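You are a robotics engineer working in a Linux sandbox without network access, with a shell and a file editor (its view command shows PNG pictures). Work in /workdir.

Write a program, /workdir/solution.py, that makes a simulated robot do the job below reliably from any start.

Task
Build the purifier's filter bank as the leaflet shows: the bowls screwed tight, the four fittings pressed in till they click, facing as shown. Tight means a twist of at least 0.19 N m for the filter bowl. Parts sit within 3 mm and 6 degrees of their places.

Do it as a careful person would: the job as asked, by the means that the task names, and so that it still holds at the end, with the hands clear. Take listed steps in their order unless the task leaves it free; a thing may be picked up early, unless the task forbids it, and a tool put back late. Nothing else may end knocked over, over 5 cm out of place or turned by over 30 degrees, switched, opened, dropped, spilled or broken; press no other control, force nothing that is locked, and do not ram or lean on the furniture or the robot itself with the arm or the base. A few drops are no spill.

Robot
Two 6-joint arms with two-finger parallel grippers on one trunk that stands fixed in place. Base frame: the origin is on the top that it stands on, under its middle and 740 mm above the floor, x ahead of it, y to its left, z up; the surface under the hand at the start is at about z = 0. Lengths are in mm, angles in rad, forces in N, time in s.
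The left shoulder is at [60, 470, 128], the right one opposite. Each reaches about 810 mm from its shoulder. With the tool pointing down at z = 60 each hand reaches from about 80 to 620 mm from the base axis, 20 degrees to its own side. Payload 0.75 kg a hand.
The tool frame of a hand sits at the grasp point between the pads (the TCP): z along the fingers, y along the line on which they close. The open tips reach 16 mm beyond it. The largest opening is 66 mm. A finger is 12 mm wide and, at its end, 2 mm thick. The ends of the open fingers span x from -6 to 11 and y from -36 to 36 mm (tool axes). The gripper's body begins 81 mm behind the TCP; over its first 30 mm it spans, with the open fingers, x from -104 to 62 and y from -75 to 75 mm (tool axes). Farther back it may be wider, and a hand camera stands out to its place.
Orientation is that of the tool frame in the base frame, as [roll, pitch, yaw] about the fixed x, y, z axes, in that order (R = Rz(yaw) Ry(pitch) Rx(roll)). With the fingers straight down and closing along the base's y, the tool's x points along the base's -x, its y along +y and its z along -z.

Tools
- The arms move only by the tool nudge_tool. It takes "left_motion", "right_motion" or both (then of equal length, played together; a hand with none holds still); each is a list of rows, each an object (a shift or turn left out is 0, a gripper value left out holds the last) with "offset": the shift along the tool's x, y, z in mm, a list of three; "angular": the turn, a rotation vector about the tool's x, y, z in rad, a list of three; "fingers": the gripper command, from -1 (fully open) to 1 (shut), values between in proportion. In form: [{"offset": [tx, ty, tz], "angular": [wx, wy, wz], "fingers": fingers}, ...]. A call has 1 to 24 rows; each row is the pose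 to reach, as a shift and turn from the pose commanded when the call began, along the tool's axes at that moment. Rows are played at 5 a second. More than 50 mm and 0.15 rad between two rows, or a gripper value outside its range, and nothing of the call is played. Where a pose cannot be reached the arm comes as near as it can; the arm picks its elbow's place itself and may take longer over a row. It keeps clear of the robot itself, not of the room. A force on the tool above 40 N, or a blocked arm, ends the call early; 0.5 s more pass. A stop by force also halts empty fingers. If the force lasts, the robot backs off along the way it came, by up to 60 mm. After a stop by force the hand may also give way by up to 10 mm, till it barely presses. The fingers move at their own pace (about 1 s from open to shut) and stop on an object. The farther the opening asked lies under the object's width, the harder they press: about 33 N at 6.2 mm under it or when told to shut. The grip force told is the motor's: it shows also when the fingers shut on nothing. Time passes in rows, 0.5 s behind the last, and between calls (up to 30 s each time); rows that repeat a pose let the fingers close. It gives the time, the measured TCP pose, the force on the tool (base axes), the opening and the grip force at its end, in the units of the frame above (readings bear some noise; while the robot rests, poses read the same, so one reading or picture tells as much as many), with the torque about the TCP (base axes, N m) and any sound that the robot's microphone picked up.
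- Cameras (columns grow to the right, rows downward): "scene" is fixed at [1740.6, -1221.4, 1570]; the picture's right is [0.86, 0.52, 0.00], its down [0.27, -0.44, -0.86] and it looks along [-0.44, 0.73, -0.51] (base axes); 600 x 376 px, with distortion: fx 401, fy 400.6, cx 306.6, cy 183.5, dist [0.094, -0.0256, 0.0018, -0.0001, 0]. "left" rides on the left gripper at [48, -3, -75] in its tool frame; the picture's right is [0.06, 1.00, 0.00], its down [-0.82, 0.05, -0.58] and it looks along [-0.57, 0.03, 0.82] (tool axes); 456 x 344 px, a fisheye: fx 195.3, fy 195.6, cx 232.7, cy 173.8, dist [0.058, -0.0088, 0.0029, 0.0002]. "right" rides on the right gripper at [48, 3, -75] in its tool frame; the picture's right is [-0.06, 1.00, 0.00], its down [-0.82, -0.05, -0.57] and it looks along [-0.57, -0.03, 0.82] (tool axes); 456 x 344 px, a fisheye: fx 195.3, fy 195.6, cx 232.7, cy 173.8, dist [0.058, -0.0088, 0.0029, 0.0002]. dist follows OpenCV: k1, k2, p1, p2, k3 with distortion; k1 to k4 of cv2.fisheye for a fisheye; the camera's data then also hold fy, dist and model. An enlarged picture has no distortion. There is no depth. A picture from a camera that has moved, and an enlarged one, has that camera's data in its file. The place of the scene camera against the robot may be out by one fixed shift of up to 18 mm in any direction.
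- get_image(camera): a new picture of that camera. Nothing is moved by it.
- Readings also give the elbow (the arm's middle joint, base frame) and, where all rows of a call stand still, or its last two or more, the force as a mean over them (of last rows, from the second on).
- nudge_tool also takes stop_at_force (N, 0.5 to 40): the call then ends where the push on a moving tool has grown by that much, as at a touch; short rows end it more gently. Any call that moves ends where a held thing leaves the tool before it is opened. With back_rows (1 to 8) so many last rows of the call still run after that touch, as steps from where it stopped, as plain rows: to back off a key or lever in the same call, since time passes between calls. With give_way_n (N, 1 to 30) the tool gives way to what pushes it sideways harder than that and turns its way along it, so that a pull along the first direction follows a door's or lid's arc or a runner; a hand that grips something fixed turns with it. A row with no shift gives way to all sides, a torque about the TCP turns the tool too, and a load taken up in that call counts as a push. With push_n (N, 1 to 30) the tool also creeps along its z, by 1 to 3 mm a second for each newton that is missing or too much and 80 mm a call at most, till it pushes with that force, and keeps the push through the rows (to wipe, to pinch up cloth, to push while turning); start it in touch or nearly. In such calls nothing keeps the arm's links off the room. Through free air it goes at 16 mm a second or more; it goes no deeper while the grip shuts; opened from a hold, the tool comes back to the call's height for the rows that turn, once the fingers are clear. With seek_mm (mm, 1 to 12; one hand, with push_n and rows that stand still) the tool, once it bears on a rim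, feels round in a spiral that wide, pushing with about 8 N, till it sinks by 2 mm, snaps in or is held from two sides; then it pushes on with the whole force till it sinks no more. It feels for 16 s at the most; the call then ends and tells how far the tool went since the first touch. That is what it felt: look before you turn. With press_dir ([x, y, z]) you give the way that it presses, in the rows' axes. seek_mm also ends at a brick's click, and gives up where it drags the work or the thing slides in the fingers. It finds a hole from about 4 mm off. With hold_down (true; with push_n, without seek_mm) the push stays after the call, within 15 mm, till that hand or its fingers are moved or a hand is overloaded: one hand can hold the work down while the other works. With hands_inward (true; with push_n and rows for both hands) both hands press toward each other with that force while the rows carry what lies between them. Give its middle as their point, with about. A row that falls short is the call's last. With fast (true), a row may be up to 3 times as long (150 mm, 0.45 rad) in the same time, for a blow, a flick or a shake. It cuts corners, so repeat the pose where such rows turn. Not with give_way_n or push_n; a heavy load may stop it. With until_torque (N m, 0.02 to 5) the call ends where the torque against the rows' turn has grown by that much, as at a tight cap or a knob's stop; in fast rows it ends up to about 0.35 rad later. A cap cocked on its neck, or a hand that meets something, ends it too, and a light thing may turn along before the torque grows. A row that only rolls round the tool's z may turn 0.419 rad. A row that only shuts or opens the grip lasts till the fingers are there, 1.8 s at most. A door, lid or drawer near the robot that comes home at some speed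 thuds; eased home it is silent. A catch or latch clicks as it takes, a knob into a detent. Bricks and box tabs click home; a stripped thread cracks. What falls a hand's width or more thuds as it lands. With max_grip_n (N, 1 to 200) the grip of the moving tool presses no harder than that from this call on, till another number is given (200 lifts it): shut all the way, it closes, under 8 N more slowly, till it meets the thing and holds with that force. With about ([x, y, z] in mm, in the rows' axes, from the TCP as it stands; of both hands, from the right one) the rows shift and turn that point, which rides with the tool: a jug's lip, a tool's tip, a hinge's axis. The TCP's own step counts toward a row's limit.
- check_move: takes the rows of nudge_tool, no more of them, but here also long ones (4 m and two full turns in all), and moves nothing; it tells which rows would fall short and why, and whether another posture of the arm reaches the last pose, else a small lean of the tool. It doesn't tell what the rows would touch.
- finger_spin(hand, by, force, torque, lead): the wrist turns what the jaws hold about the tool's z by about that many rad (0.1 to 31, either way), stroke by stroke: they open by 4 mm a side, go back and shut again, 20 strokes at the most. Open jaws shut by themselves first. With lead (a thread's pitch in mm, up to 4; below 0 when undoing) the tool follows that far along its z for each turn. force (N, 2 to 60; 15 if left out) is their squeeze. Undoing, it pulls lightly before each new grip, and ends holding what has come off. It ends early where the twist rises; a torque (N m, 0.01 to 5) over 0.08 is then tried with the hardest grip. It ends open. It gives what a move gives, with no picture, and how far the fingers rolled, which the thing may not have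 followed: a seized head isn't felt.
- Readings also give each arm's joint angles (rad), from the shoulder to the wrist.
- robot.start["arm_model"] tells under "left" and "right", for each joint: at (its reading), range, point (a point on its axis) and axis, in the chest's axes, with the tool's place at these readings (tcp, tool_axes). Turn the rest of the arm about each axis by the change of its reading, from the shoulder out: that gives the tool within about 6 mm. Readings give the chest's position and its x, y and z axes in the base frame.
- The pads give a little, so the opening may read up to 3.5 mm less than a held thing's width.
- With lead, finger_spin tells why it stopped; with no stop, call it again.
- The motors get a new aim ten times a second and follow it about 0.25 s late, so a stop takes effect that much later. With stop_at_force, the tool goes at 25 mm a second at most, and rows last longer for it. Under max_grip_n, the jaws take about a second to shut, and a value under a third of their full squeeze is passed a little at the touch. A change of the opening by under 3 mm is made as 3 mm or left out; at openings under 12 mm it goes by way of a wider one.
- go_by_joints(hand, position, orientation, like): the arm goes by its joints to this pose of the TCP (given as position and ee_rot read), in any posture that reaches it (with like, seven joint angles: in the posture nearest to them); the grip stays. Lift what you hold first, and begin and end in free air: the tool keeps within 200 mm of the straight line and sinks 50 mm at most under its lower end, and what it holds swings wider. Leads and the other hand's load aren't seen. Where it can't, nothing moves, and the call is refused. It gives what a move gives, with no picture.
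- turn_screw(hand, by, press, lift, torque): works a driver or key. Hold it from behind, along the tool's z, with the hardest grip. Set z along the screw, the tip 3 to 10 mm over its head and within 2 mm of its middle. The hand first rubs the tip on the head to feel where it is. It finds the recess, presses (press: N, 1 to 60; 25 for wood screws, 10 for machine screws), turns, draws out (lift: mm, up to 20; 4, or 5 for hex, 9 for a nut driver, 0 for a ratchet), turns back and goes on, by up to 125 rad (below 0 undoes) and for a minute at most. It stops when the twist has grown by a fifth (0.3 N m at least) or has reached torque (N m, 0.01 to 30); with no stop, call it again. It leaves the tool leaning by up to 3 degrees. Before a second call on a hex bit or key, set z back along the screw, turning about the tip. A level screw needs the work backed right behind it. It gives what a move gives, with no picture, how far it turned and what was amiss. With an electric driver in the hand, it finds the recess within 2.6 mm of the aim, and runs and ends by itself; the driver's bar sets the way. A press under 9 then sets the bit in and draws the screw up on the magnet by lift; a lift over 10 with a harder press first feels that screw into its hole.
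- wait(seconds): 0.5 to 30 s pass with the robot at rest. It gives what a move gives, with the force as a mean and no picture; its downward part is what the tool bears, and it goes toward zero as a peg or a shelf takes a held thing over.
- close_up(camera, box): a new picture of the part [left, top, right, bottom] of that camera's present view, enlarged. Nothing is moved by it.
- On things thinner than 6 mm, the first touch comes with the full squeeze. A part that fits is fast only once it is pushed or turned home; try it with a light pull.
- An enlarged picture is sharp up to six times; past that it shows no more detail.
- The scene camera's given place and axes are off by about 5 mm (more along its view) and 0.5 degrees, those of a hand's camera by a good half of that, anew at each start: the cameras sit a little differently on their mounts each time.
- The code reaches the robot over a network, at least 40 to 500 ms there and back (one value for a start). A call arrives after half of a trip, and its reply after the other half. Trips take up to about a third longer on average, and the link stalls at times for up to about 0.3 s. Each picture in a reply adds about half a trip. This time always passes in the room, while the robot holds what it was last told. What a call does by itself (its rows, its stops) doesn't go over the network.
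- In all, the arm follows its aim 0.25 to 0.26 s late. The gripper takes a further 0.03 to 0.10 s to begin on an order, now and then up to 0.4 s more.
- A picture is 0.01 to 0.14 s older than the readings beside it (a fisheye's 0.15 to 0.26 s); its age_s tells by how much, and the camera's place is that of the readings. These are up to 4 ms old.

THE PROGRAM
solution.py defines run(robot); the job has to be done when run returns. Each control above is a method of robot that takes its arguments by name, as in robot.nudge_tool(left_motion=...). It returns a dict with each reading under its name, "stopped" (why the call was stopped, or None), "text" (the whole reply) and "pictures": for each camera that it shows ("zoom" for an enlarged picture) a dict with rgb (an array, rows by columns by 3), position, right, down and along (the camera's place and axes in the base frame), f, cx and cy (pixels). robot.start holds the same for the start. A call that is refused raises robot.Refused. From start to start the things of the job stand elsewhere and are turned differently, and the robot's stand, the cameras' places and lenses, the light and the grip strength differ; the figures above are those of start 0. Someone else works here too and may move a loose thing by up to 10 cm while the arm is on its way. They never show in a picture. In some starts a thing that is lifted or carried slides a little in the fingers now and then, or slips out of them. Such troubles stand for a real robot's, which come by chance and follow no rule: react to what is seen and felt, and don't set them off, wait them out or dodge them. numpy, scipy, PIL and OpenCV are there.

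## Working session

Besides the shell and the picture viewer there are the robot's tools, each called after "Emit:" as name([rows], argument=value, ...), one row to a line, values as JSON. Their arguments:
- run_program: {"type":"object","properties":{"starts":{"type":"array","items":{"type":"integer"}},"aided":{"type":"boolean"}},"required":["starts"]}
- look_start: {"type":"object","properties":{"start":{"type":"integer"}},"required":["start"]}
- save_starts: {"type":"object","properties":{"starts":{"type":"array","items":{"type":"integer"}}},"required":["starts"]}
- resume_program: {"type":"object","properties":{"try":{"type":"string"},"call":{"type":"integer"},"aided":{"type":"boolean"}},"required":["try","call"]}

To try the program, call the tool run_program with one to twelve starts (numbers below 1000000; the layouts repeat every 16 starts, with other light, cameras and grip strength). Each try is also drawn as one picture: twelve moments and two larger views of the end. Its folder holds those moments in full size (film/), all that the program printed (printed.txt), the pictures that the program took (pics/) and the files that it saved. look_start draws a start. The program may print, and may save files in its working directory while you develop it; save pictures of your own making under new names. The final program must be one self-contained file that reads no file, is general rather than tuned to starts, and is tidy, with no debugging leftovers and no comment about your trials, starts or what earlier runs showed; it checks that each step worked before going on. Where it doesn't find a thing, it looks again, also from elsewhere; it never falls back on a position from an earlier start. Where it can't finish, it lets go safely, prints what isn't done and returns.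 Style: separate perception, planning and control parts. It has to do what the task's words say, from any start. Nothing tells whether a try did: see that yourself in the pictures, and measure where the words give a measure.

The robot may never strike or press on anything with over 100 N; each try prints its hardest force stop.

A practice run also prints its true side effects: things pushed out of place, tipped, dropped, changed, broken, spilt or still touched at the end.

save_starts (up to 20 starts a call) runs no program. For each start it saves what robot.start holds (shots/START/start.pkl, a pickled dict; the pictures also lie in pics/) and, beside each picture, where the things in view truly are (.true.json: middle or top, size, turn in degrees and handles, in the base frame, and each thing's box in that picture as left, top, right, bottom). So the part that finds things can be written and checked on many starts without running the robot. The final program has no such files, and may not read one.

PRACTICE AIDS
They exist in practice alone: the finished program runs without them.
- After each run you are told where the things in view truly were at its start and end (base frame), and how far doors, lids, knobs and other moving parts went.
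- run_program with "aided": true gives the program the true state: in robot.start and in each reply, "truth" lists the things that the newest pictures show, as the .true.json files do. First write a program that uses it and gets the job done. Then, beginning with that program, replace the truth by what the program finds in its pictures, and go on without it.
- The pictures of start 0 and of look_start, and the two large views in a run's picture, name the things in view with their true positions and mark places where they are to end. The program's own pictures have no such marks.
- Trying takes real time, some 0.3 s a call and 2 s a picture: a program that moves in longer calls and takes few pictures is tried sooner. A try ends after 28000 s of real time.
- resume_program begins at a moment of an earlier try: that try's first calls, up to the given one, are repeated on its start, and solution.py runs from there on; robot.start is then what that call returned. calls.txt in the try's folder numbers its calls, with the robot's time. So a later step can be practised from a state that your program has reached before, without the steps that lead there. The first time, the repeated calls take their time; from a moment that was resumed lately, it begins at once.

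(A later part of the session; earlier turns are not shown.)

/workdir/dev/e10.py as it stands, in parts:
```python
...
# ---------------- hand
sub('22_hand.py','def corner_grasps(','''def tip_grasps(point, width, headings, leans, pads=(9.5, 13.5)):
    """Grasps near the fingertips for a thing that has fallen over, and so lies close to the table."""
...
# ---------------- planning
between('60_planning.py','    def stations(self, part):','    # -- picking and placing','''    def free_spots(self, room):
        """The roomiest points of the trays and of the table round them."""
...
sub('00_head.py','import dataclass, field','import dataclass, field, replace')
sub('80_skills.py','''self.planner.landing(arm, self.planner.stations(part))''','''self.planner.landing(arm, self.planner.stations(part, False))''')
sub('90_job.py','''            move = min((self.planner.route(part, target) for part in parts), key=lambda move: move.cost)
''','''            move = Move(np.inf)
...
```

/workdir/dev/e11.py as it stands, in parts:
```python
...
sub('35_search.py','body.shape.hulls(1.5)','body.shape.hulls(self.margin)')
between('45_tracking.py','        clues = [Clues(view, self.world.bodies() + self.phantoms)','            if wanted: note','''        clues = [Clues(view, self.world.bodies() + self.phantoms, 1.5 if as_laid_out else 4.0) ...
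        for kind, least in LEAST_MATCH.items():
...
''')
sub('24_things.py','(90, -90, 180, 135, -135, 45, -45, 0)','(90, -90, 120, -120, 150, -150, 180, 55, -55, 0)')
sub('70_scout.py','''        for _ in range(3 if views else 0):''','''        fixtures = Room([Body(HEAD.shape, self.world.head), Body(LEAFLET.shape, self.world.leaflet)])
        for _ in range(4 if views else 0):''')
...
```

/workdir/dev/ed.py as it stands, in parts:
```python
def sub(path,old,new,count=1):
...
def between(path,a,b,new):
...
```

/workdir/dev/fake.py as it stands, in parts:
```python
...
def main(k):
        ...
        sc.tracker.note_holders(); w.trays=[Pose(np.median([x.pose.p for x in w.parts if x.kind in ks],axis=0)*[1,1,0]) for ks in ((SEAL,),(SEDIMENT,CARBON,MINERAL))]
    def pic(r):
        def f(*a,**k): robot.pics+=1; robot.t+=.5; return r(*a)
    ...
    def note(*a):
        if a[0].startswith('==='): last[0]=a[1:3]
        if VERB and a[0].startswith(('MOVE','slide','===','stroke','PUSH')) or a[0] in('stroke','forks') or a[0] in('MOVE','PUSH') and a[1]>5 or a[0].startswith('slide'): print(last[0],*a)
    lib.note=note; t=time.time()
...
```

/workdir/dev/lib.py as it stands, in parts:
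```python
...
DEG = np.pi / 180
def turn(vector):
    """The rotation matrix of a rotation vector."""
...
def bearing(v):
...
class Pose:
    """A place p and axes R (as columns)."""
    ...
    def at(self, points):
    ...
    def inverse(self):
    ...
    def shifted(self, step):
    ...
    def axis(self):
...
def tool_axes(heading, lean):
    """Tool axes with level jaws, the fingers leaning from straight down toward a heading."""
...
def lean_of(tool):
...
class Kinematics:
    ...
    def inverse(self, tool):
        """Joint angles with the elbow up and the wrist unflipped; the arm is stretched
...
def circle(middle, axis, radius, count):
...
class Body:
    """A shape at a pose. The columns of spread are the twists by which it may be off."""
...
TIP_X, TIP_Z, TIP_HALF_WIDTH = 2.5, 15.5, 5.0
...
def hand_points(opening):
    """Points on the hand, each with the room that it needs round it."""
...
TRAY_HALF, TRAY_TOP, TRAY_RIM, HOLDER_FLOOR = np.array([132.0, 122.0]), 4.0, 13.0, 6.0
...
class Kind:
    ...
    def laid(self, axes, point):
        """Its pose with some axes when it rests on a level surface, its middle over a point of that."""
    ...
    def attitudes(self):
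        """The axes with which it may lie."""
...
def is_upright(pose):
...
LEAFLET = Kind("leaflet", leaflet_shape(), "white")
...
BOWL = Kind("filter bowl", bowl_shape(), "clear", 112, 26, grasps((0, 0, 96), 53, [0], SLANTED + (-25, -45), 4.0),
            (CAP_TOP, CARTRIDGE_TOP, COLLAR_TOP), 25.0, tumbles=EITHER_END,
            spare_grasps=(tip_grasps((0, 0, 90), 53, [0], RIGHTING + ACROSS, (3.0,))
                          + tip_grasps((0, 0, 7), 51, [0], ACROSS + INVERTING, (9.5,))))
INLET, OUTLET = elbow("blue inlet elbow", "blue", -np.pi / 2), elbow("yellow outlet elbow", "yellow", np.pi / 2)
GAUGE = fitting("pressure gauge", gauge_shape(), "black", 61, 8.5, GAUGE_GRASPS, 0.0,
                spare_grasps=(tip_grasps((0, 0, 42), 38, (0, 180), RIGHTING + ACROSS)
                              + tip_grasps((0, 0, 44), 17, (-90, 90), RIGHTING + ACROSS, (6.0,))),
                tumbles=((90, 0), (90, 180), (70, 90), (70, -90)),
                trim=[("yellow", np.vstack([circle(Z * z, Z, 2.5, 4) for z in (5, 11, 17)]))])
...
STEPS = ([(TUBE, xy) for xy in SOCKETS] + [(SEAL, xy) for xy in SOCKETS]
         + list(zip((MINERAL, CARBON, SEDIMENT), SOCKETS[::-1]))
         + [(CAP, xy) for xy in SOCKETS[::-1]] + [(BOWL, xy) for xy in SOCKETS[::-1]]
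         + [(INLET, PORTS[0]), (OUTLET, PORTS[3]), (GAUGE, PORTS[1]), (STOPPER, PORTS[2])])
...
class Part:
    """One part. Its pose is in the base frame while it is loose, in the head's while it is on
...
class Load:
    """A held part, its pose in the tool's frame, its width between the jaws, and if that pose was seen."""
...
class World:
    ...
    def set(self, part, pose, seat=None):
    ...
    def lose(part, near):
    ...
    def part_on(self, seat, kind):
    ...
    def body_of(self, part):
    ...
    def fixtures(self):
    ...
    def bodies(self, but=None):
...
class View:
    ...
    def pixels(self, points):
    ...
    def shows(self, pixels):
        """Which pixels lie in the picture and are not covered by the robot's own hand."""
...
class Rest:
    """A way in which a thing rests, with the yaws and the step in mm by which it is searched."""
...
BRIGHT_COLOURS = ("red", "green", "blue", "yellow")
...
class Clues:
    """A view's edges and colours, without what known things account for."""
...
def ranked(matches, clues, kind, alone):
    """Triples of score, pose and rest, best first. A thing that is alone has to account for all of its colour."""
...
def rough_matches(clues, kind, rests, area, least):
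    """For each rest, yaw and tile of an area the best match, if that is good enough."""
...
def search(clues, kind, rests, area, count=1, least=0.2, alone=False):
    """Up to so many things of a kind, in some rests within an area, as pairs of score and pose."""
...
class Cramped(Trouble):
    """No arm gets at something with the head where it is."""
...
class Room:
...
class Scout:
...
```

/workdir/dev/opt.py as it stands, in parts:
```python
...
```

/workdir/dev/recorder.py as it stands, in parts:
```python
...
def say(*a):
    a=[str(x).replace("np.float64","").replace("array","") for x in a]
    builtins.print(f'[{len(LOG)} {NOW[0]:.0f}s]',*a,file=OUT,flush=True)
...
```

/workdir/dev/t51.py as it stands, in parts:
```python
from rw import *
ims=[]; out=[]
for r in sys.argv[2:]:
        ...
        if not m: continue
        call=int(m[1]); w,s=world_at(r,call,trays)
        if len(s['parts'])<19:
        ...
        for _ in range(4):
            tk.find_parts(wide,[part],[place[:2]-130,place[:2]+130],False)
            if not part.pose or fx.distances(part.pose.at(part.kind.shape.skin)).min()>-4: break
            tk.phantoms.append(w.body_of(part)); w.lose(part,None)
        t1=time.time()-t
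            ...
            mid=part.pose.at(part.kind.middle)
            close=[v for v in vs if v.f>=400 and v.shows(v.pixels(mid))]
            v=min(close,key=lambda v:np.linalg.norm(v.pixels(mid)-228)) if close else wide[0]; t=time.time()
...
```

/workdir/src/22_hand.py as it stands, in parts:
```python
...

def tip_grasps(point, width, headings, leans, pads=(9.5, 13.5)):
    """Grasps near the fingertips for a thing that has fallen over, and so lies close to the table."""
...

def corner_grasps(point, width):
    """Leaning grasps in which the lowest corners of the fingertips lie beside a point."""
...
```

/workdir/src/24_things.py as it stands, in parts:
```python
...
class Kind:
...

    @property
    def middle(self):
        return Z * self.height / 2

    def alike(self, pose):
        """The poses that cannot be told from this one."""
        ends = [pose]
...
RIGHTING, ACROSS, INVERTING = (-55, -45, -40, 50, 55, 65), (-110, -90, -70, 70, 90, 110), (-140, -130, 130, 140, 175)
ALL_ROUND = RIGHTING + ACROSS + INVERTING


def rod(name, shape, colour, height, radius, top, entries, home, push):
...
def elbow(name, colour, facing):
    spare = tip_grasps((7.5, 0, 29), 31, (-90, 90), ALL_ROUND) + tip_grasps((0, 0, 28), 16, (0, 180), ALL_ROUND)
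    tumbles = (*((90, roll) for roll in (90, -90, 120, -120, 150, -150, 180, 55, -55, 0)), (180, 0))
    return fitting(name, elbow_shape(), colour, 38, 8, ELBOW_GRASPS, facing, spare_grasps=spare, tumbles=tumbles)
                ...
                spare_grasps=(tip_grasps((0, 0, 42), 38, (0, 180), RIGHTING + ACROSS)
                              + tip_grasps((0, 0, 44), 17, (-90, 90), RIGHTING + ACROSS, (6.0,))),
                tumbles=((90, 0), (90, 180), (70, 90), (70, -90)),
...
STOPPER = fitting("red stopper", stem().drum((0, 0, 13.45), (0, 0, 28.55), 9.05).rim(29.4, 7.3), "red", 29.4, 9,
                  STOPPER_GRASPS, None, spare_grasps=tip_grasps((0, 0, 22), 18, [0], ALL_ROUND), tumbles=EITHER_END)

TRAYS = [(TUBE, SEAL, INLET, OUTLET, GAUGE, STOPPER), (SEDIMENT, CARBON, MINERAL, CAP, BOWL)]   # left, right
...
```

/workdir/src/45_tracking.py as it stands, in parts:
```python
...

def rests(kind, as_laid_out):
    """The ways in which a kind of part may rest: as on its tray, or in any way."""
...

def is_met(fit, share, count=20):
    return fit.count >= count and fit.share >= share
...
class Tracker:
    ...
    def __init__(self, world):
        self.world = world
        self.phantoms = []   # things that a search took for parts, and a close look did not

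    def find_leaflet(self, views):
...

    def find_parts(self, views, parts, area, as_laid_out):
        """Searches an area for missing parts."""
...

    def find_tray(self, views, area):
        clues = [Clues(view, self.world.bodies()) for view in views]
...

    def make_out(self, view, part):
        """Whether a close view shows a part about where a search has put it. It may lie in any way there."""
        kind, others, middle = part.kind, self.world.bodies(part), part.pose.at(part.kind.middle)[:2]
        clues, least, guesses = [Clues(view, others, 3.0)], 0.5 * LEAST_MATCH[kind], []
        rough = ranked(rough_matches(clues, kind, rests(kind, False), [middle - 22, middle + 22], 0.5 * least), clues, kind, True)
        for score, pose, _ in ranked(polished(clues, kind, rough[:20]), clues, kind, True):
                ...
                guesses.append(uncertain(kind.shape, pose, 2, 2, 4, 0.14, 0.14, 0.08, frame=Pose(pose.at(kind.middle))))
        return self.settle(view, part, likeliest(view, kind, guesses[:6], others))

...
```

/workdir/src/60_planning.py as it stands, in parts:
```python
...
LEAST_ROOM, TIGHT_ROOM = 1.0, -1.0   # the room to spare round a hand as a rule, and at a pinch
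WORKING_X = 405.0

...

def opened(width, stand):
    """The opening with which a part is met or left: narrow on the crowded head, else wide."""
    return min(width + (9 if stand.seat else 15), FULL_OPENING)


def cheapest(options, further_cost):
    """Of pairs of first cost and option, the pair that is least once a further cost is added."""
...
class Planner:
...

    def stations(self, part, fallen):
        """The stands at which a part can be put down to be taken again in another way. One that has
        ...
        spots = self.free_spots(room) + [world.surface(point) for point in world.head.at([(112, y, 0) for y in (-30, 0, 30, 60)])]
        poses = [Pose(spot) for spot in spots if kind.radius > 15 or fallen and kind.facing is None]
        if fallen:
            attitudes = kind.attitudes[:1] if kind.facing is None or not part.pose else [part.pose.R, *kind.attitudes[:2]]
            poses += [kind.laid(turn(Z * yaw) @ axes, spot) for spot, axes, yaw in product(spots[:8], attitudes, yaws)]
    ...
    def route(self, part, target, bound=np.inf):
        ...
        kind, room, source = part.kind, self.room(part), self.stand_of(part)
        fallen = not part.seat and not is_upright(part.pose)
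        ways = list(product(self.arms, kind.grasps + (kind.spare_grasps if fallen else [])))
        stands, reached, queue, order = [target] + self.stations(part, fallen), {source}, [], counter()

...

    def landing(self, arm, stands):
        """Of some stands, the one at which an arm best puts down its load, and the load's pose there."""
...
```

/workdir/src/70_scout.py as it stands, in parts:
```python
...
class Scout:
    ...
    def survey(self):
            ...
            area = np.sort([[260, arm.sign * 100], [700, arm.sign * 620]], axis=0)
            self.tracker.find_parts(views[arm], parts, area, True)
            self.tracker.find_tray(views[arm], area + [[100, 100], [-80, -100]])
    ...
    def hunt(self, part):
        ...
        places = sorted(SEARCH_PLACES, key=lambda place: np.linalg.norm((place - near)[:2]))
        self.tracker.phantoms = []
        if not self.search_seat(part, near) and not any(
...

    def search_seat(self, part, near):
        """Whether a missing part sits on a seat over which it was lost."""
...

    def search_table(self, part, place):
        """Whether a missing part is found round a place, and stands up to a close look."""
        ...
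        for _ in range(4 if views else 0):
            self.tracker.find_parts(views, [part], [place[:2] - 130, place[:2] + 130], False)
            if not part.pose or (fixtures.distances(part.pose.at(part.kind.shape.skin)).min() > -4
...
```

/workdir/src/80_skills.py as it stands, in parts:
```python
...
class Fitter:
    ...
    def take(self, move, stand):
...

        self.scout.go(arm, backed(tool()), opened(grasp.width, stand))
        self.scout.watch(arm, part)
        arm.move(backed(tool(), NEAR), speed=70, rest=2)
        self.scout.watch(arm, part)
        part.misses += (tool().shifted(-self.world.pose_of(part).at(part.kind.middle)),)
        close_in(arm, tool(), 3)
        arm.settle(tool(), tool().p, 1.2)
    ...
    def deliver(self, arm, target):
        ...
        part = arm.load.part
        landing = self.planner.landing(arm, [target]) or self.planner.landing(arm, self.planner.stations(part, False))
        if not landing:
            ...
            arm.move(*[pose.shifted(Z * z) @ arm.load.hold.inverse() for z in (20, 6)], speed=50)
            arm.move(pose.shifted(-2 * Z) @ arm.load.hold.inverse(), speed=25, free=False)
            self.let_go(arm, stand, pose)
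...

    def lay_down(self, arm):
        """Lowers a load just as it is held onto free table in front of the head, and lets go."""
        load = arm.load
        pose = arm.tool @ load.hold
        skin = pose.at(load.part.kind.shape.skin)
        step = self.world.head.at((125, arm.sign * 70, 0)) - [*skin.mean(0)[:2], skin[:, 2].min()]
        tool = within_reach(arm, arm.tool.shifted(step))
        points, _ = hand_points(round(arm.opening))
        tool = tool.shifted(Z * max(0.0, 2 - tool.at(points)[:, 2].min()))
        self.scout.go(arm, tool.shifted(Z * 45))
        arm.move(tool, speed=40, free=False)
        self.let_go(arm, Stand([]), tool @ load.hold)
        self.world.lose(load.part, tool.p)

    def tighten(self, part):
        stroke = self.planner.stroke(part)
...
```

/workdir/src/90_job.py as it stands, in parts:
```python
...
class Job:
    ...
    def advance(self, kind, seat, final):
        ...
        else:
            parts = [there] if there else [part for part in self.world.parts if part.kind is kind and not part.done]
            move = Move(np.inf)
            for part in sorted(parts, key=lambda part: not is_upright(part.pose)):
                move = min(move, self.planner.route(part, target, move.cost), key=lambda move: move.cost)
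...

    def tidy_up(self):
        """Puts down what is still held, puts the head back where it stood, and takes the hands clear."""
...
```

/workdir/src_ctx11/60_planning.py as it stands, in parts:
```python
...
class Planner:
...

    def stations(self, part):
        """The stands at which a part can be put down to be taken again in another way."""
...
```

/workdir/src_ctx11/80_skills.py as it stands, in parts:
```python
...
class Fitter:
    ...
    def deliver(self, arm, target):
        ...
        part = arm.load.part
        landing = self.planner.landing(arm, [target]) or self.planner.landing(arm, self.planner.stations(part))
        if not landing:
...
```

```bash
cd /workdir/dev; export OMP_NUM_THREADS=1; cat > e12.py <<'E'
from ed import *
between('45_tracking.py','    def find_parts(self','    def find_tray(','''    def find_parts(self, views, parts, area):
        """Searches an area for parts as they are laid out."""
        clues = [Clues(view, self.world.bodies()) for view in views]
        for kind, least in LEAST_MATCH.items():
            wanted = [part for part in parts if part.kind is kind]
            found = search(clues, kind, rests(kind, True), area, len(wanted), least) if wanted else []
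            if wanted: note('found', kind.name, len(wanted), [(round(s, 2), p.p.round(), round(p.axis[2], 1)) for s, p in found])  #dev
            for part, (_, pose) in zip(wanted, found):
                self.world.set(part, pose)

    def lookalikes(self, part):
        """The known things that a search could take for a part."""
        world, colour = self.world, part.kind.colour
        if colour not in BRIGHT_COLOURS:
            return world.bodies(part)
        return [Body(LEAFLET.shape, world.leaflet)] + [
            world.body_of(other) for other in world.parts if other.pose and other is not part
            and colour in (other.kind.colour, *dict(other.kind.trim))]

    def find_stray(self, views, part, area, phantoms):
        """Whether a missing part seems to rest, in whatever way, within an area."""
        clues = [Clues(view, self.lookalikes(part) + phantoms, 4.0) for view in views]
        found = search(clues, part.kind, rests(part.kind, False), area, 1, 0.8 * LEAST_MATCH[part.kind], alone=True)
        note('found', part.kind.name, 1, [(round(s, 2), p.p.round(), round(p.axis[2], 1)) for s, p in found])  #dev
        if found:
            self.world.set(part, found[0][1])
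        return bool(found)

''')
sub('45_tracking.py','''        self.phantoms = []   # things that a search took for parts, and a close look did not
''','')
sub('45_tracking.py','''        kind, others, middle = part.kind, self.world.bodies(part), part.pose.at(part.kind.middle)[:2]
        clues, least, guesses = [Clues(view, others, 3.0)]''','''        kind, middle = part.kind, part.pose.at(part.kind.middle)[:2]
        clues, least, guesses = [Clues(view, self.lookalikes(part), 3.0)]''')
sub('45_tracking.py','guesses[:6], others))','guesses[:6], self.world.bodies(part)))')
sub('70_scout.py','parts, area, True)','parts, area)')
between('70_scout.py','        self.tracker.phantoms = []','    def search_seat','''        phantoms = []   # things that a search took for the part, and a close look did not
        if not self.search_seat(part, near) and not any(
                self.search_table(part, place, phantoms) for place in np.array([near * [1, 1, 0], *places], float)):
            raise Hopeless(f"the {part.kind.name} is not found")

''')
sub('70_scout.py','def search_table(self, part, place):','def search_table(self, part, place, phantoms):')
between('70_scout.py','            self.tracker.find_parts(views, [part]','    def make_out','''            if not self.tracker.find_stray(views, part, [place[:2] - 130, place[:2] + 130], phantoms):
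                break
            if (fixtures.distances(part.pose.at(part.kind.shape.skin)).min() > -4
                    and self.make_out(arm, part) and self.look_round(arm, part)):
                return True
            phantoms.append(self.world.body_of(part))
            self.world.lose(part, near)
        return False

''')
s=open('t51.py').read()
s=s.replace("tk.find_parts(wide,[part],[place[:2]-130,place[:2]+130],False)","tk.find_stray(wide,part,[place[:2]-130,place[:2]+130],ph)").replace("tk.phantoms.append","ph.append").replace("fx=Room","ph=[]; fx=Room")
s=s.replace("        call=int(m[1]);","        if os.environ.get('ONLY') and m[1] not in os.environ['ONLY'].split(): continue\n        call=int(m[1]);").replace("from rw import *","from rw import *\nimport os")
s=s.replace("close=[v for v in vs if v.f>=400 and v.shows(v.pixels(mid))]","close=[v for v in vs if 400<=v.f<1500 and v.shows(v.pixels(mid)) and np.linalg.norm(v.pose.p-mid)>150]")
open('t51.py','w').write(s)
E
python3 e12.py; cd ..; python3 build.py dev dev/opt.py; cd dev; ONLY="124 202 155 216 63 77 212 103" python3 t51.py a.png 69 70 73 75 78 79 | sed 's/array//g;s/np.float64//g;s/  */ /g' | grep -v removed | cut -c1-110
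```

```text
028_start69 [(([526., 289.]), -5), (([ 521., -335.]), 0)]
 103 yellow outle [(0.18)] True [0.74] (([638., 297., 12.]), 90) 8.4 1.3
 124 red stopper [(0.31)] True [0.76] (([568., 180., 10.]), 88) 0.7 0.5
028_start70 [(([518., 336.]), -7), (([ 506., -301.]), 1)]
 202 pressure gau [(0.58)] False [] (([584., 338., 10.]), 90) 5.7 0.7
028_start73 [(([533., 340.]), 3), (([ 528., -279.]), 1)]
 155 red stopper [[]] None [] None 0.6 0.6
028_start75 [(([458., 329.]), -5), (([ 466., -291.]), 0)]
 77 blue inlet e [(0.21)] True [0.8] (([558., 399., 13.]), 90) 8.0 1.4
 216 red stopper [(0.37)] True [0.75] (([502., 139., 9.]), 88) 0.7 0.5
028_start78 [(([449., 282.]), -2), (([ 463., -339.]), -1)]
 63 blue inlet e [(0.24)] False [0.32, 0.41] (([533., 429., 10.]), 90) 10.0 2.4
028_start79 [(([526., 342.]), 3), (([ 513., -309.]), 2)]
 77 pressure gau [(0.54)] True [0.78] (([580., 342., 10.]), 90) 7.5 0.9
 212 yellow outle [(0.16)] True [0.74] (([575., 314., 11.]), 90) 9.0 1.5
```

View /workdir/view/a.png

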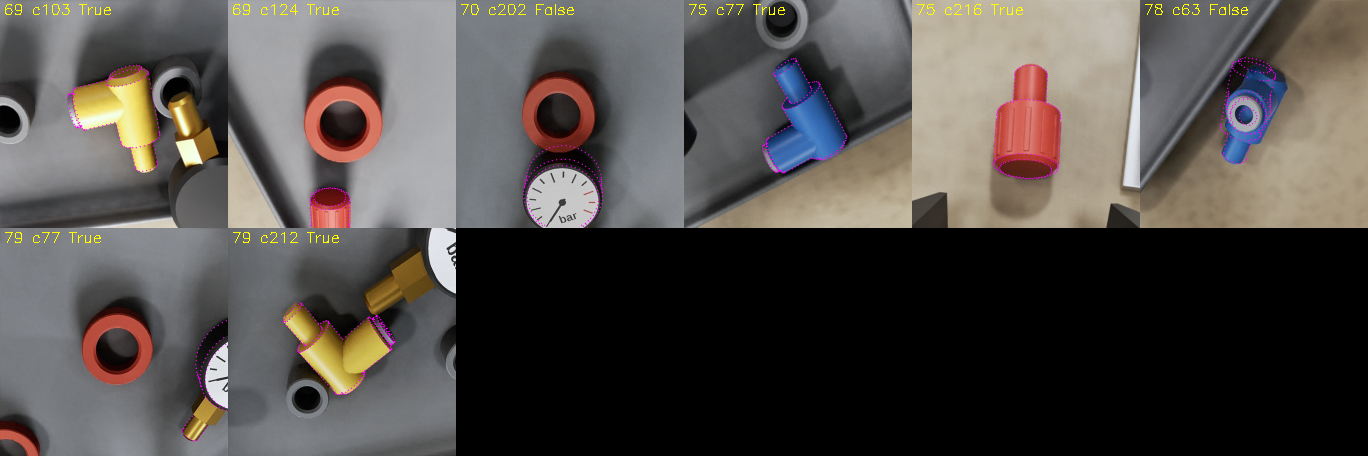

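```bash
cd /workdir/dev; export OMP_NUM_THREADS=1; cat > e13.py <<'E'
from ed import *
between('45_tracking.py','def rests(','def is_met(','''def standing(kind, turned):
    """How a part stands on its tray, turned by up to so many degrees."""
    yaws = [0] if kind.facing is None else kind.facing / DEG + np.arange(-turned, turned + 1, 20)
    return [Rest(Pose(Z * (HOLDER_FLOOR if kind.clicks else TRAY_TOP)), np.array(yaws) * DEG)]


def lying(kind, attitudes):
    """How a part lies with some attitudes, turned any way."""
    yaws = np.arange(0, 180 if kind.reversible else 360, 9 if kind.height > 70 else 20) * DEG
    return [Rest(kind.laid(axes, Z * TRAY_TOP / 2), yaws[:1] if kind.facing is None and axes[2, 2] < -0.99 else yaws,
                 5.0 if kind.height > 70 else 3.5) for axes in attitudes]


def any_rests(kind, slants=(0,)):
    """All the ways in which a part may come to rest. Propped up on something, it slants by some degrees."""
    return standing(kind, 80 if kind is GAUGE else 180) + lying(
        kind, [turn(Y * slant * DEG) @ axes for slant in slants for axes in kind.attitudes])


''')
sub('45_tracking.py','''            found = search(clues, kind, rests(kind, True), area''','''            rests = standing(kind, 20) + (lying(kind, kind.attitudes[:1]) if kind is BOWL else [])
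            found = search(clues, kind, rests, area''')
sub('45_tracking.py','''        found = search(clues, part.kind, rests(part.kind, False), area, 1, 0.8 * LEAST_MATCH[part.kind], alone=True)''',
'''        least = LEAST_MATCH[part.kind] * (0.4 if part.kind.colour in BRIGHT_COLOURS else 0.8)
        found = search(clues, part.kind, any_rests(part.kind), area, 1, least, alone=True)''')
sub('45_tracking.py','''        rough = ranked(rough_matches(clues, kind, rests(kind, False), [middle''','''        rests = any_rests(kind, (0, -12, 12) if kind.height > 70 else (0, -24, 24))
        rough = ranked(rough_matches(clues, kind, rests, [middle''')
E
python3 e13.py; cd ..; python3 build.py dev dev/opt.py; cd dev; ONLY="155 63 284 285 496 419" python3 t51.py a.png 69 73 75 78 | sed 's/array//g;s/np.float64//g;s/  */ /g' | grep -v removed | cut -c1-110
cat > t53.py <<'E'
"""plans for the stored cases; follows the plan to the end"""
from rw import *
for f in sys.argv[1:]:
    r,call,parts,i,trays=pickle.load(open(f,'rb')); w,s=world_at(r,call,[Pose(*t) for t in trays])
    K={k.name:k for k,_ in STEPS}; w.parts=[Part(K[n],U(p),seat,done) for n,p,seat,done in parts]; part=w.parts[i]; kind=part.kind
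    if is_upright(part.pose): continue
    j=job_for(w,s); w=j.world; pl=j.planner
    seat=next(xy for k,xy in STEPS if k is kind and not w.part_on(xy,kind)); t=time.time(); out=[]
    for step in range(5):
        target=pl.stand_on(kind,seat,kind not in (INLET,GAUGE),kind.facing+TURNED_ASIDE if kind in(INLET,GAUGE) else None)
        m=pl.route(part,target)
        if not m.arm and pl.least_room>0: pl.least_room=TIGHT_ROOM; m=pl.route(part,target); out.append('TIGHT')
        if not m.arm: out.append('NO WAY'); break
        tool=m.pose@m.grasp.tool
        m.arm.load=Load(part,m.grasp.tool.inverse(),m.grasp.width); w.lose(part,None); stand,pose=pl.landing(m.arm,[m.target]); m.arm.load=None; t2=pose@m.grasp.tool
        lean=lambda t:f"{round(bearing(t.axis)/DEG)}/{round(lean_of(t)/DEG*np.sign(-t.R[2,0]))}/{round(np.arcsin(t.R[2,1])/DEG)}"
        out.append(f"{m.cost:.0f}{m.arm.side[0]} w{m.grasp.width:.0f} {lean(tool)}>{lean(t2)} {'seat%d'%stand.seat[1] if stand.seat else ('up' if is_upright(pose) else 'lie')+str(pose.p[:2].round().astype(int))}")
        w.set(part,pose,stand.seat)
        if stand is target: break
    print(f[5:-4],kind.name[:8],' | '.join(out),f'{time.time()-t:.0f}s',flush=True)
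E
ls case_* > cases.txt; (python3 t53.py $(head -16 cases.txt) > o1.txt 2>&1 & python3 t53.py $(tail -n +17 cases.txt) > o2.txt 2>&1; wait); cat o1.txt o2.txt | grep -v removed
```

```text
028_start69 [(([526., 289.]), -5), (([ 521., -335.]), 0)]
 419 sediment car [(0.5)] True [0.63, 0.58] (([ 580., -300., 14.]), 87) 1.6 1.3
 496 filter bowl [(0.22)] True [0.38, 0.42] (([ 487., -320., 33.]), 82) 3.0 2.0
028_start73 [(([533., 340.]), 3), (([ 528., -279.]), 1)]
 155 red stopper [(0.14)] None [] (([609., 235., 6.]), 0) 0.6 0.0
 285 core tube [(0.5), (0.47), (0.42)] False [0.75, 0.5] (([451., 317., 10.]), 90) 3.5 0.7
028_start75 [(([458., 329.]), -5), (([ 466., -291.]), 0)]
 284 core tube [(0.47)] True [0.96] (([366., 431., 35.]), 105) 1.1 0.5
028_start78 [(([449., 282.]), -2), (([ 463., -339.]), -1)]
 63 blue inlet e [(0.24)] False [0.32, 0.41] (([533., 429., 10.]), 90) 8.6 4.7
69_103 yellow o TIGHT | NO WAY 0s
69_124 red stop 17l w18 -40/34/-10>-100/-55/0 seat41 | 3l w18 -50/25/0>-50/25/0 seat41 21s
69_419 sediment 7r w38 -70/-22/1>141/65/0 seat-82 1s
69_496 filter b 2r w53 -73/-28/-10>91/55/0 seat82 0s
69_80 pressure 23l w38 10/19/0>-50/19/0 lie[261 298] | 11l w38 129/-36/0>-75/55/0 seat-41 | 1r w17 15/25/0>106/25/0 seat-41 13s
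70_400 core tub 4l w18 -128/-19/0>-110/70/0 seat-82 1s
70_79 blue inl 15l w31 94/-25/-3>-105/65/0 seat-41 | 3r w31 75/15/0>16/15/0 seat-123 5s
71_151 yellow o 21l w31 -141/-1/-1>-105/0/0 lie[290 383] | 12l w31 -60/-40/0>-105/50/0 seat41 | 1l w16 -15/15/0>-90/15/0 seat123 6s
71_78 blue inl 21l w31 -74/-35/-1>-75/55/0 seat-41 | 4r w16 15/15/0>-74/15/0 seat-123 4s
73_133 yellow o 12l w31 0/34/0>-105/-55/0 seat41 | 1l w16 -15/15/0>-90/15/0 seat123 1s
75_197 yellow o TIGHT | NO WAY 0s
75_216 red stop 9l w18 -86/-38/0>-110/50/0 seat41 3s
75_284 core tub 1l w18 177/-41/-9>-60/35/0 seat-82 0s
75_77 blue inl TIGHT | 26l w31 91/-2/2>90/0/0 lie[280 360] | 11l w31 -90/-40/0>-75/50/0 seat-41 | 1r w16 15/25/0>106/25/0 seat-123 6s
77_155 yellow o TIGHT | NO WAY 0s
77_81 blue inl TIGHT | 24l w31 -27/-25/-1>-105/65/0 seat41 | 3l w16 -15/45/0>-74/45/0 seat-123 6s
78_179 pressure TIGHT | NO WAY 0s
78_306 yellow o 22l w31 -128/-1/-1>-15/0/0 lie[296 361] | 12l w31 30/-40/0>-103/50/0 seat123 | 1l w16 -13/15/0>-88/15/0 seat123 10s
78_326 core tub 10l w18 128/-28/-20>-108/70/0 seat-82 4s
79_212 yellow o TIGHT | NO WAY 0s
79_326 mineral  6r w38 51/-41/10>80/50/0 seat82 1s
79_77 pressure 26l w38 79/0/0>49/0/0 lie[276 351] | 11l w38 -98/-40/0>-75/50/0 seat-123 | 1r w17 15/35/0>106/35/0 seat-41 13s
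```

```bash
cd /workdir/dev; export OMP_NUM_THREADS=1; cat > e14.py <<'E'
from ed import *
between('22_hand.py','def tip_grasps(','def corner_grasps(','''def tip_grasps(point, width, headings, leans, pads=(9.5, 13.5), axes=np.eye(3)):
    """Grasps near the fingertips for a thing that has fallen over, and so lies close to the table.
    The headings and leans refer to some axes of the thing."""
    return [Grasp(Pose(point - R @ [TIP_X, 0, pad], R), width, 1.0 + (pad / 10) ** 4)
            for heading, lean, pad in product(headings, leans, pads) for R in [axes @ tool_axes(heading * DEG, lean * DEG)]]


''')
sub('24_things.py','''ALL_ROUND = RIGHTING + ACROSS + INVERTING
''','''ALL_ROUND = RIGHTING + ACROSS + INVERTING
BY_THE_STEM = tip_grasps((0, 0, 5), 9.3, range(0, 360, 30), (-115, -90, 90, 115), (11.0,))
''')
sub('24_things.py','''    spare = tip_grasps((7.5, 0, 29), 31, (-90, 90), ALL_ROUND) + tip_grasps((0, 0, 28), 16, (0, 180), ALL_ROUND)
''','''    spare = (tip_grasps((7.5, 0, 29), 31, (-90, 90), ALL_ROUND) + tip_grasps((0, 0, 28), 16, (0, 180), ALL_ROUND)
             + tip_grasps((16, 0, 29), 15, (-90, 90), (-90, -65, 65, 90), axes=turn(Y * np.pi / 2))
             + tip_grasps((0, 0, 19), 38, (-90, 90), (-115, -90, -65, 65, 90, 115), (10.0,), turn(Y * np.pi / 2))
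             + BY_THE_STEM)
''')
sub('24_things.py','''RIGHTING + ACROSS, (6.0,))),''','''RIGHTING + ACROSS, (6.0, 13.5)) + BY_THE_STEM),''')
sub('24_things.py','''tip_grasps((0, 0, 22), 18, [0], ALL_ROUND), tumbles''','''tip_grasps((0, 0, 22), 18, [0], ALL_ROUND),
                  tumbles''')
between('60_planning.py','def opened(','def cheapest(','''def opened(width, stand):
    """The opening with which a part is met or left: narrow on the crowded head and for one that lies."""
    return min(width + (15 if not stand.seat and is_upright(stand.poses[0]) else 9), FULL_OPENING)


''')
sub('80_skills.py','self.let_go(arm, Stand([]), tool @ load.hold)','self.let_go(arm, Stand([tool @ load.hold]), tool @ load.hold)')
E
python3 e14.py; cd ..; python3 build.py dev dev/opt.py; cd dev; (python3 t53.py case_69_103.pkl case_75_197.pkl case_77_155.pkl case_75_77.pkl > o1.txt 2>&1 & python3 t53.py case_78_179.pkl case_79_212.pkl case_77_81.pkl case_71_78.pkl > o2.txt 2>&1; wait); cat o1.txt o2.txt | grep -v removed
```

```text
69_103 yellow o TIGHT | NO WAY 0s
75_197 yellow o 17l w38 -128/1/-1>27/0/0 lie[280 360] | 6l w31 -90/-40/0>0/50/0 seat123 5s
77_155 yellow o 18l w38 -15/26/-1>-15/26/-1 lie[555 132] | 8l w31 -103/51/1>0/-40/0 seat123 9s
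75_77 blue inl 25l w31 91/-2/2>90/0/0 lie[280 360] | 11l w31 -90/-40/0>-75/50/0 seat-41 | 1r w16 15/25/0>106/25/0 seat-123 10s
78_179 pressure TIGHT | NO WAY 0s
79_212 yellow o 18l w9 -57/3/-3>-123/0/0 lie[270 398] | 8l w31 120/-40/0>0/50/0 seat123 12s
77_81 blue inl 22l w9 80/-1/1>-75/0/0 lie[270 314] | 13l w31 -120/-40/0>-105/50/0 seat41 | 3l w16 -15/45/0>-74/45/0 seat-123 22s
71_78 blue inl 20l w31 -74/-35/-1>-75/55/0 seat-41 | 4r w16 15/15/0>-74/15/0 seat-123 9s
```

```bash
cd /workdir/dev; export OMP_NUM_THREADS=1; cat > e15.py <<'E'
from ed import *
sub('60_planning.py','    def landing(','''    def dragging(self, part):
        """The best arm, with the first and last pose of its fingertips, to draw a fallen part into the open."""
        room, skin = self.room(part), part.pose.at(part.kind.shape.skin)
        top = skin[skin[:, 2] > skin[:, 2].max() - 6].mean(0)
        step = max(circle(np.zeros(3), Z, 32, 16), key=lambda way: -0.15 * way[0] * (top[0] > 550) + sum(
            room.distances(skin + share * way).min() for share in (0.25, 0.5, 1)))
        tools = [(arm, Pose(top - R @ (TIP_X, 0, TIP_Z), R)) for arm, heading, lean in
                 product(self.arms, range(-90, 91, 30), (5, 20, 35)) for R in [tool_axes(heading * DEG, lean * DEG)]]

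        def crowding(way):
            arm, tool = way
            return crowding_cost(min(room.clearance(arm, pose, DRAG_OPENING, 0)
                                     for pose in (backed(tool), tool, tool.shifted(step))), TIGHT_ROOM)

        way = cheapest([(max(posture_cost(arm, pose) for pose in (backed(tool), tool, tool.shifted(step))) + lean_of(tool),
                         (arm, tool)) for arm, tool in tools], crowding)[1]
        return way and (*way, way[1].shifted(step))

    def landing(''')
sub('60_planning.py','WORKING_X = 405.0','DRAG_OPENING = 4.0\nWORKING_X = 405.0')
sub('80_skills.py','    def tighten(self','''    def drag(self, part):
        """Draws a fallen part away from what keeps the fingers from it."""
        way = self.planner.dragging(part)
        if not way:
            raise Cramped(f"neither hand gets at the {part.kind.name}")
        arm, first, last = way
        note('DRAG', arm.side, first.p, last.p)  #dev
        self.scout.go(arm, backed(first), DRAG_OPENING)
        self.world.lose(part, last.at(Z * TIP_Z))
        arm.move(first, speed=50, free=False)
        arm.press([first.shifted((last.p - first.p) * share) for share in (0, 0, 0, *np.linspace(0, 1, 8))], first.p, 6.0)
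        arm.move(backed(last), speed=60, rest=2, free=False)

    def tighten(self''')
sub('80_skills.py','''        self.scout.go(arm, backed(tool()), opened(grasp.width, stand))
''','''        part.misses += (tool().shifted(-move.pose.at(part.kind.middle)),)
        self.scout.go(arm, backed(tool()), opened(grasp.width, stand))
''')
sub('80_skills.py','''        part.misses += (tool().shifted(-self.world.pose_of(part).at(part.kind.middle)),)
''','')
sub('80_skills.py','pose.shifted(-2 * Z)','pose.shifted(-2.5 * Z)')
between('90_job.py','            parts = [there] if there','    def tidy_up','''            self.bring([there] if there else [part for part in self.world.parts if part.kind is kind and not part.done], target)
        return False

    def bring(self, parts, target):
        """Takes the handiest of some parts to a stand, or one step nearer to it."""
        parts, move = sorted(parts, key=lambda part: not is_upright(part.pose)), Move(np.inf)
        for part in parts:
            move = min(move, self.planner.route(part, target, move.cost), key=lambda move: move.cost)
        if move.arm:
            note('MOVE', round(move.cost, 1), move.arm.side, move.pose.p.round(), '->', move.target.seat, 'hd/lean', [round(a / DEG) for t in [move.pose @ move.grasp.tool] for a in (bearing(t.axis), np.arccos(-t.axis[2]) * np.sign(-t.R[2, 0]))], 'w', move.grasp.width)  #dev
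            self.fitter.carry(move)
        elif parts[-1].fallen and self.planner.least_room == TIGHT_ROOM:
            self.fitter.drag(parts[-1])
        else:
            raise Cramped(f"there is no way to get the {parts[0].kind.name} to its seat")

''')
sub('90_job.py','key=lambda part: not is_upright(part.pose))','key=lambda part: part.fallen)')
sub('24_things.py','''    @property
    def centred(self):''','''    @property
    def fallen(self):
        return bool(self.pose) and not self.seat and not is_upright(self.pose)

    @property
    def centred(self):''')
sub('60_planning.py','''        fallen = not part.seat and not is_upright(part.pose)
''','')
sub('60_planning.py','kind.spare_grasps if fallen else','kind.spare_grasps if part.fallen else')
sub('60_planning.py','self.stations(part, fallen), {source}','self.stations(part), {source}')
sub('60_planning.py','def stations(self, part, fallen):','def stations(self, part):')
sub('60_planning.py','or fallen and kind.facing is None]\n        if fallen:','or part.fallen and kind.facing is None]\n        if part.fallen:')
sub('60_planning.py','if kind.facing is None or not part.pose else','if kind.facing is None else')
sub('80_skills.py','self.planner.stations(part, False)','self.planner.stations(part)')
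between('80_skills.py','    def lay_down(self','    def drag(','''    def lay_down(self, arm):
        """Lowers a load just as it is held onto the nearest free spot, and lets go."""
        load, spots = arm.load, self.planner.free_spots(self.planner.room())
        spot = min(spots, key=lambda spot: np.linalg.norm(spot - arm.tool.p) + np.linalg.norm(spot - arm.kinematics.shoulder))
        tool = within_reach(arm, load.part.kind.laid((arm.tool @ load.hold).R, spot) @ load.hold.inverse())
        points, _ = hand_points(round(arm.opening))
        tool = tool.shifted(Z * max(0.0, spot[2] + 1 - tool.at(points)[:, 2].min()))
        self.scout.go(arm, tool.shifted(Z * 45))
        arm.move(tool, speed=40, free=False)
        self.let_go(arm, Stand([tool @ load.hold]), tool @ load.hold)
        self.world.lose(load.part, tool.p)

''')
s=open('fake.py').read()
s=s.replace("    def pic(r):","""    rng=np.random.default_rng(k+int(os.environ.get('DROP',0)))
    def tumble(part):
        kind=part.kind; room=job.planner.room(part); home=part.pose.p if part.pose else part.near
        while True:
            R=turn(Z*rng.uniform(0,6.3))@kind.attitudes[rng.integers(min(2,len(kind.attitudes)))]
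            pose=kind.laid(R,w.surface(home+np.r_[rng.normal(0,45,2),0]))
            if room.distances(pose.at(kind.shape.skin)).min()>0.5 and pose.p[0]<w.trays[0].p[0]+130: return w.set(part,pose)
    sc.hunt=tumble
    if 'DROP' in os.environ:
        wt=job.work_through; seen=set(); pers=job.persist
        def pers2(what,action,*a,**kw):
            if what.startswith('fitting'):
                free=[p for p in w.parts if p.kind is a[0] and not p.seat]
                if len(free)==1 and a[0] not in seen: seen.add(a[0]); tumble(free[0])
            return pers(what,action,*a,**kw)
        job.persist=pers2
    def pic(r):""")
s=s.replace("or a[0] in('stroke','forks') or","or a[0] in('DRAG',) or").replace(" or a[0].startswith('slide'):",":").replace("and a[1]>5","and a[1]>(5 if 'DROP' not in os.environ else 25)")
open('fake.py','w').write(s)
E
python3 e15.py; cd ..; python3 build.py dev dev/opt.py; cd dev; export DROP=1; (timeout 560 python3 fake.py 0 1 2 3 > o1.txt 2>&1 & timeout 560 python3 fake.py 7 9 11 13 > o2.txt 2>&1; wait); cat o1.txt o2.txt | uniq -c | cut -c6-170
```

```text
 3 While fitting the carbon cartridge: the right arm has no clear way.
 1    path right 21 clear 10.2 33.4 16.8 ('filter bowl', 82.0)
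 1 While fitting the yellow outlet elbow: there is no way to get the yellow outlet elbow to its seat.
 1 ('yellow outlet elbow', 123.0) MOVE 26.3 left [491. 266.  12.] -> (46.1, 123.0) hd/lean [53, 45] w 31
 1    path left 50 clear 25.2 39.7 31.1 ('yellow outlet elbow', 123.0)
 1 While fitting the red stopper: there is no way to get the red stopper to its seat.
 1    path left 51 clear 18.4 18.4 23.0 ('red stopper', 41.0)
 1 The filter bank is built.
 1 0 sim 1534 calls 741 pics 263 cpu 159
 1 ('blue inlet elbow', -123.0) MOVE 27.0 left [549. 356.  12.] -> None hd/lean [-36, 25] w 15
 1 While fitting the red stopper: there is no way to get the red stopper to its seat.
 1 ('red stopper', 41.0) DRAG left [590.4 239.7  31.8] [602.6 269.3  31.8]
 1 The filter bank is built.
 1 1 sim 1608 calls 772 pics 273 cpu 163
 1 While fitting the blue inlet elbow: there is no way to get the blue inlet elbow to its seat.
15 While fitting the blue inlet elbow: neither hand gets at the blue inlet elbow.
 1 GIVE UP ('blue inlet elbow', -123.0) fitting the blue inlet elbow does not work out
 1 Not done: core tube (socket 1), core tube (socket 2), core tube (socket 3), rubber seal (socket 1), rubber seal (socket 2), rubber seal (socket 3), mineral cartri
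 1 2 sim 51 calls 22 pics 6 cpu 6
 1    path right 13 clear -1.3 119.3 -1.3 ('blue inlet elbow', -123.0)
 1    path right 54 clear 17.0 17.8 18.6 ('carbon cartridge', 0.0)
 1    path right 55 clear 27.3 30.7 33.9 ('filter bowl', -82.0)
 1 While fitting the yellow outlet elbow: there is no way to get the yellow outlet elbow to its seat.
 1 ('yellow outlet elbow', 123.0) MOVE 51.1 left [540. 153.  12.] -> None hd/lean [-51, 0] w 9.3
 1 ('yellow outlet elbow', 123.0) MOVE 37.4 left [498. 251.  12.] -> (46.1, 123.0) hd/lean [-96, 50] w 31
13 ('yellow outlet elbow', 123.0) MOVE 36.2 left [461.  85.  30.] -> (46.1, 123.0) hd/lean [-135, 15] w 31
 1 GIVE UP ('yellow outlet elbow', 123.0) fitting the yellow outlet elbow does not work out
 1 Not done: yellow outlet elbow (port 4), pressure gauge (port 2), red stopper (port 3).
 1 3 sim 1680 calls 829 pics 308 cpu 164
 1 While fitting the mineral cartridge: there is no way to get the mineral cartridge to its seat.
 1 ('mineral cartridge', 82.0) DRAG right [ 496.1 -307.    55.8] [ 528.1 -307.    55.8]
 1    path right 23 clear 7.8 51.5 16.8 ('filter bowl', -82.0)
 1 While fitting the red stopper: there is no way to get the red stopper to its seat.
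 1 ('red stopper', 41.0) DRAG left [610.6 233.7  33.1] [588.  211.1  33.1]
 1 The filter bank is built.
 1 7 sim 1555 calls 749 pics 258 cpu 108
 1 ('blue inlet elbow', -123.0) MOVE 31.2 left [579. 413.  12.] -> None hd/lean [169, 0] w 9.3
 1 ('yellow outlet elbow', 123.0) MOVE 35.6 left [651. 321.  12.] -> None hd/lean [-36, 30] w 9.3
 1 The filter bank is built.
 1 9 sim 1658 calls 802 pics 284 cpu 185
 1    path right 25 clear 10.0 54.1 16.8 ('filter bowl', -82.0)
 1 While fitting the red stopper: there is no way to get the red stopper to its seat.
 1 The filter bank is built.
 1 11 sim 1616 calls 772 pics 269 cpu 143
 1 While fitting the pressure gauge: there is no way to get the pressure gauge to its seat.
 1 ('pressure gauge', -41.0) MOVE 27.7 left [603. 475.   8.] -> None hd/lean [23, 0] w 9.3
 1    path left 54 clear 13.8 19.3 13.8 ('pressure gauge', -41.0)
 1 ('yellow outlet elbow', 123.0) MOVE 26.5 left [579. 305.  12.] -> (46.1, 123.0) hd/lean [-97, 45] w 31
 1 While fitting the yellow outlet elbow: there is no way to get the yellow outlet elbow to its seat.
14 ('yellow outlet elbow', 123.0) MOVE 28.1 left [481. 150.  30.] -> (46.1, 123.0) hd/lean [-135, 15] w 31
 1 GIVE UP ('yellow outlet elbow', 123.0) fitting the yellow outlet elbow does not work out
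 1 Not done: yellow outlet elbow (port 4), pressure gauge (port 2), red stopper (port 3).
 1 13 sim 1706 calls 859 pics 321 cpu 123
```

```bash
cd /workdir && ls && wc -l src/*.py && cat dev/opt.py && cat build.py | head -60
```

```text
__pycache__
build.py
dev
mos.py
pics
runs
shots
solution.py
src
src_ctx10
src_ctx11
src_ctx7
src_ctx8
src_ctx9
start0
tools.py
view
    20 src/00_head.py
   149 src/10_geometry.py
   155 src/20_shapes.py
    98 src/22_hand.py
   310 src/24_things.py
   219 src/30_vision.py
   219 src/35_search.py
    76 src/40_calibration.py
   201 src/45_tracking.py
   230 src/50_control.py
   402 src/60_planning.py
   228 src/70_scout.py
   405 src/80_skills.py
   154 src/90_job.py
  2866 total
OPT.update(MAX_TIME=2200)
"""build.py [dev]: joins src/*.py into solution.py; with 'dev' the #dev lines stay and the recorder is appended."""
import sys,glob
parts=[open(f).read().strip('\n') for f in sorted(glob.glob('/workdir/src/*.py'))]
text='\n\n\n'.join(parts)+'\n'
open('/workdir/dev/lib.py','w').write(text+'\n\ndef note(*a): pass\n')
if len(sys.argv)>1:
    text+='\n\n'+open('/workdir/dev/recorder.py').read()
    for extra in sys.argv[2:]: text+='\n\n'+open(extra).read()
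    text+='\n\nrun=recorded(run)\n'
else: text=''.join(l for l in text.splitlines(True) if '#dev' not in l)
open('/workdir/solution.py','w').write(text)
compile(text,'solution.py','exec')
```

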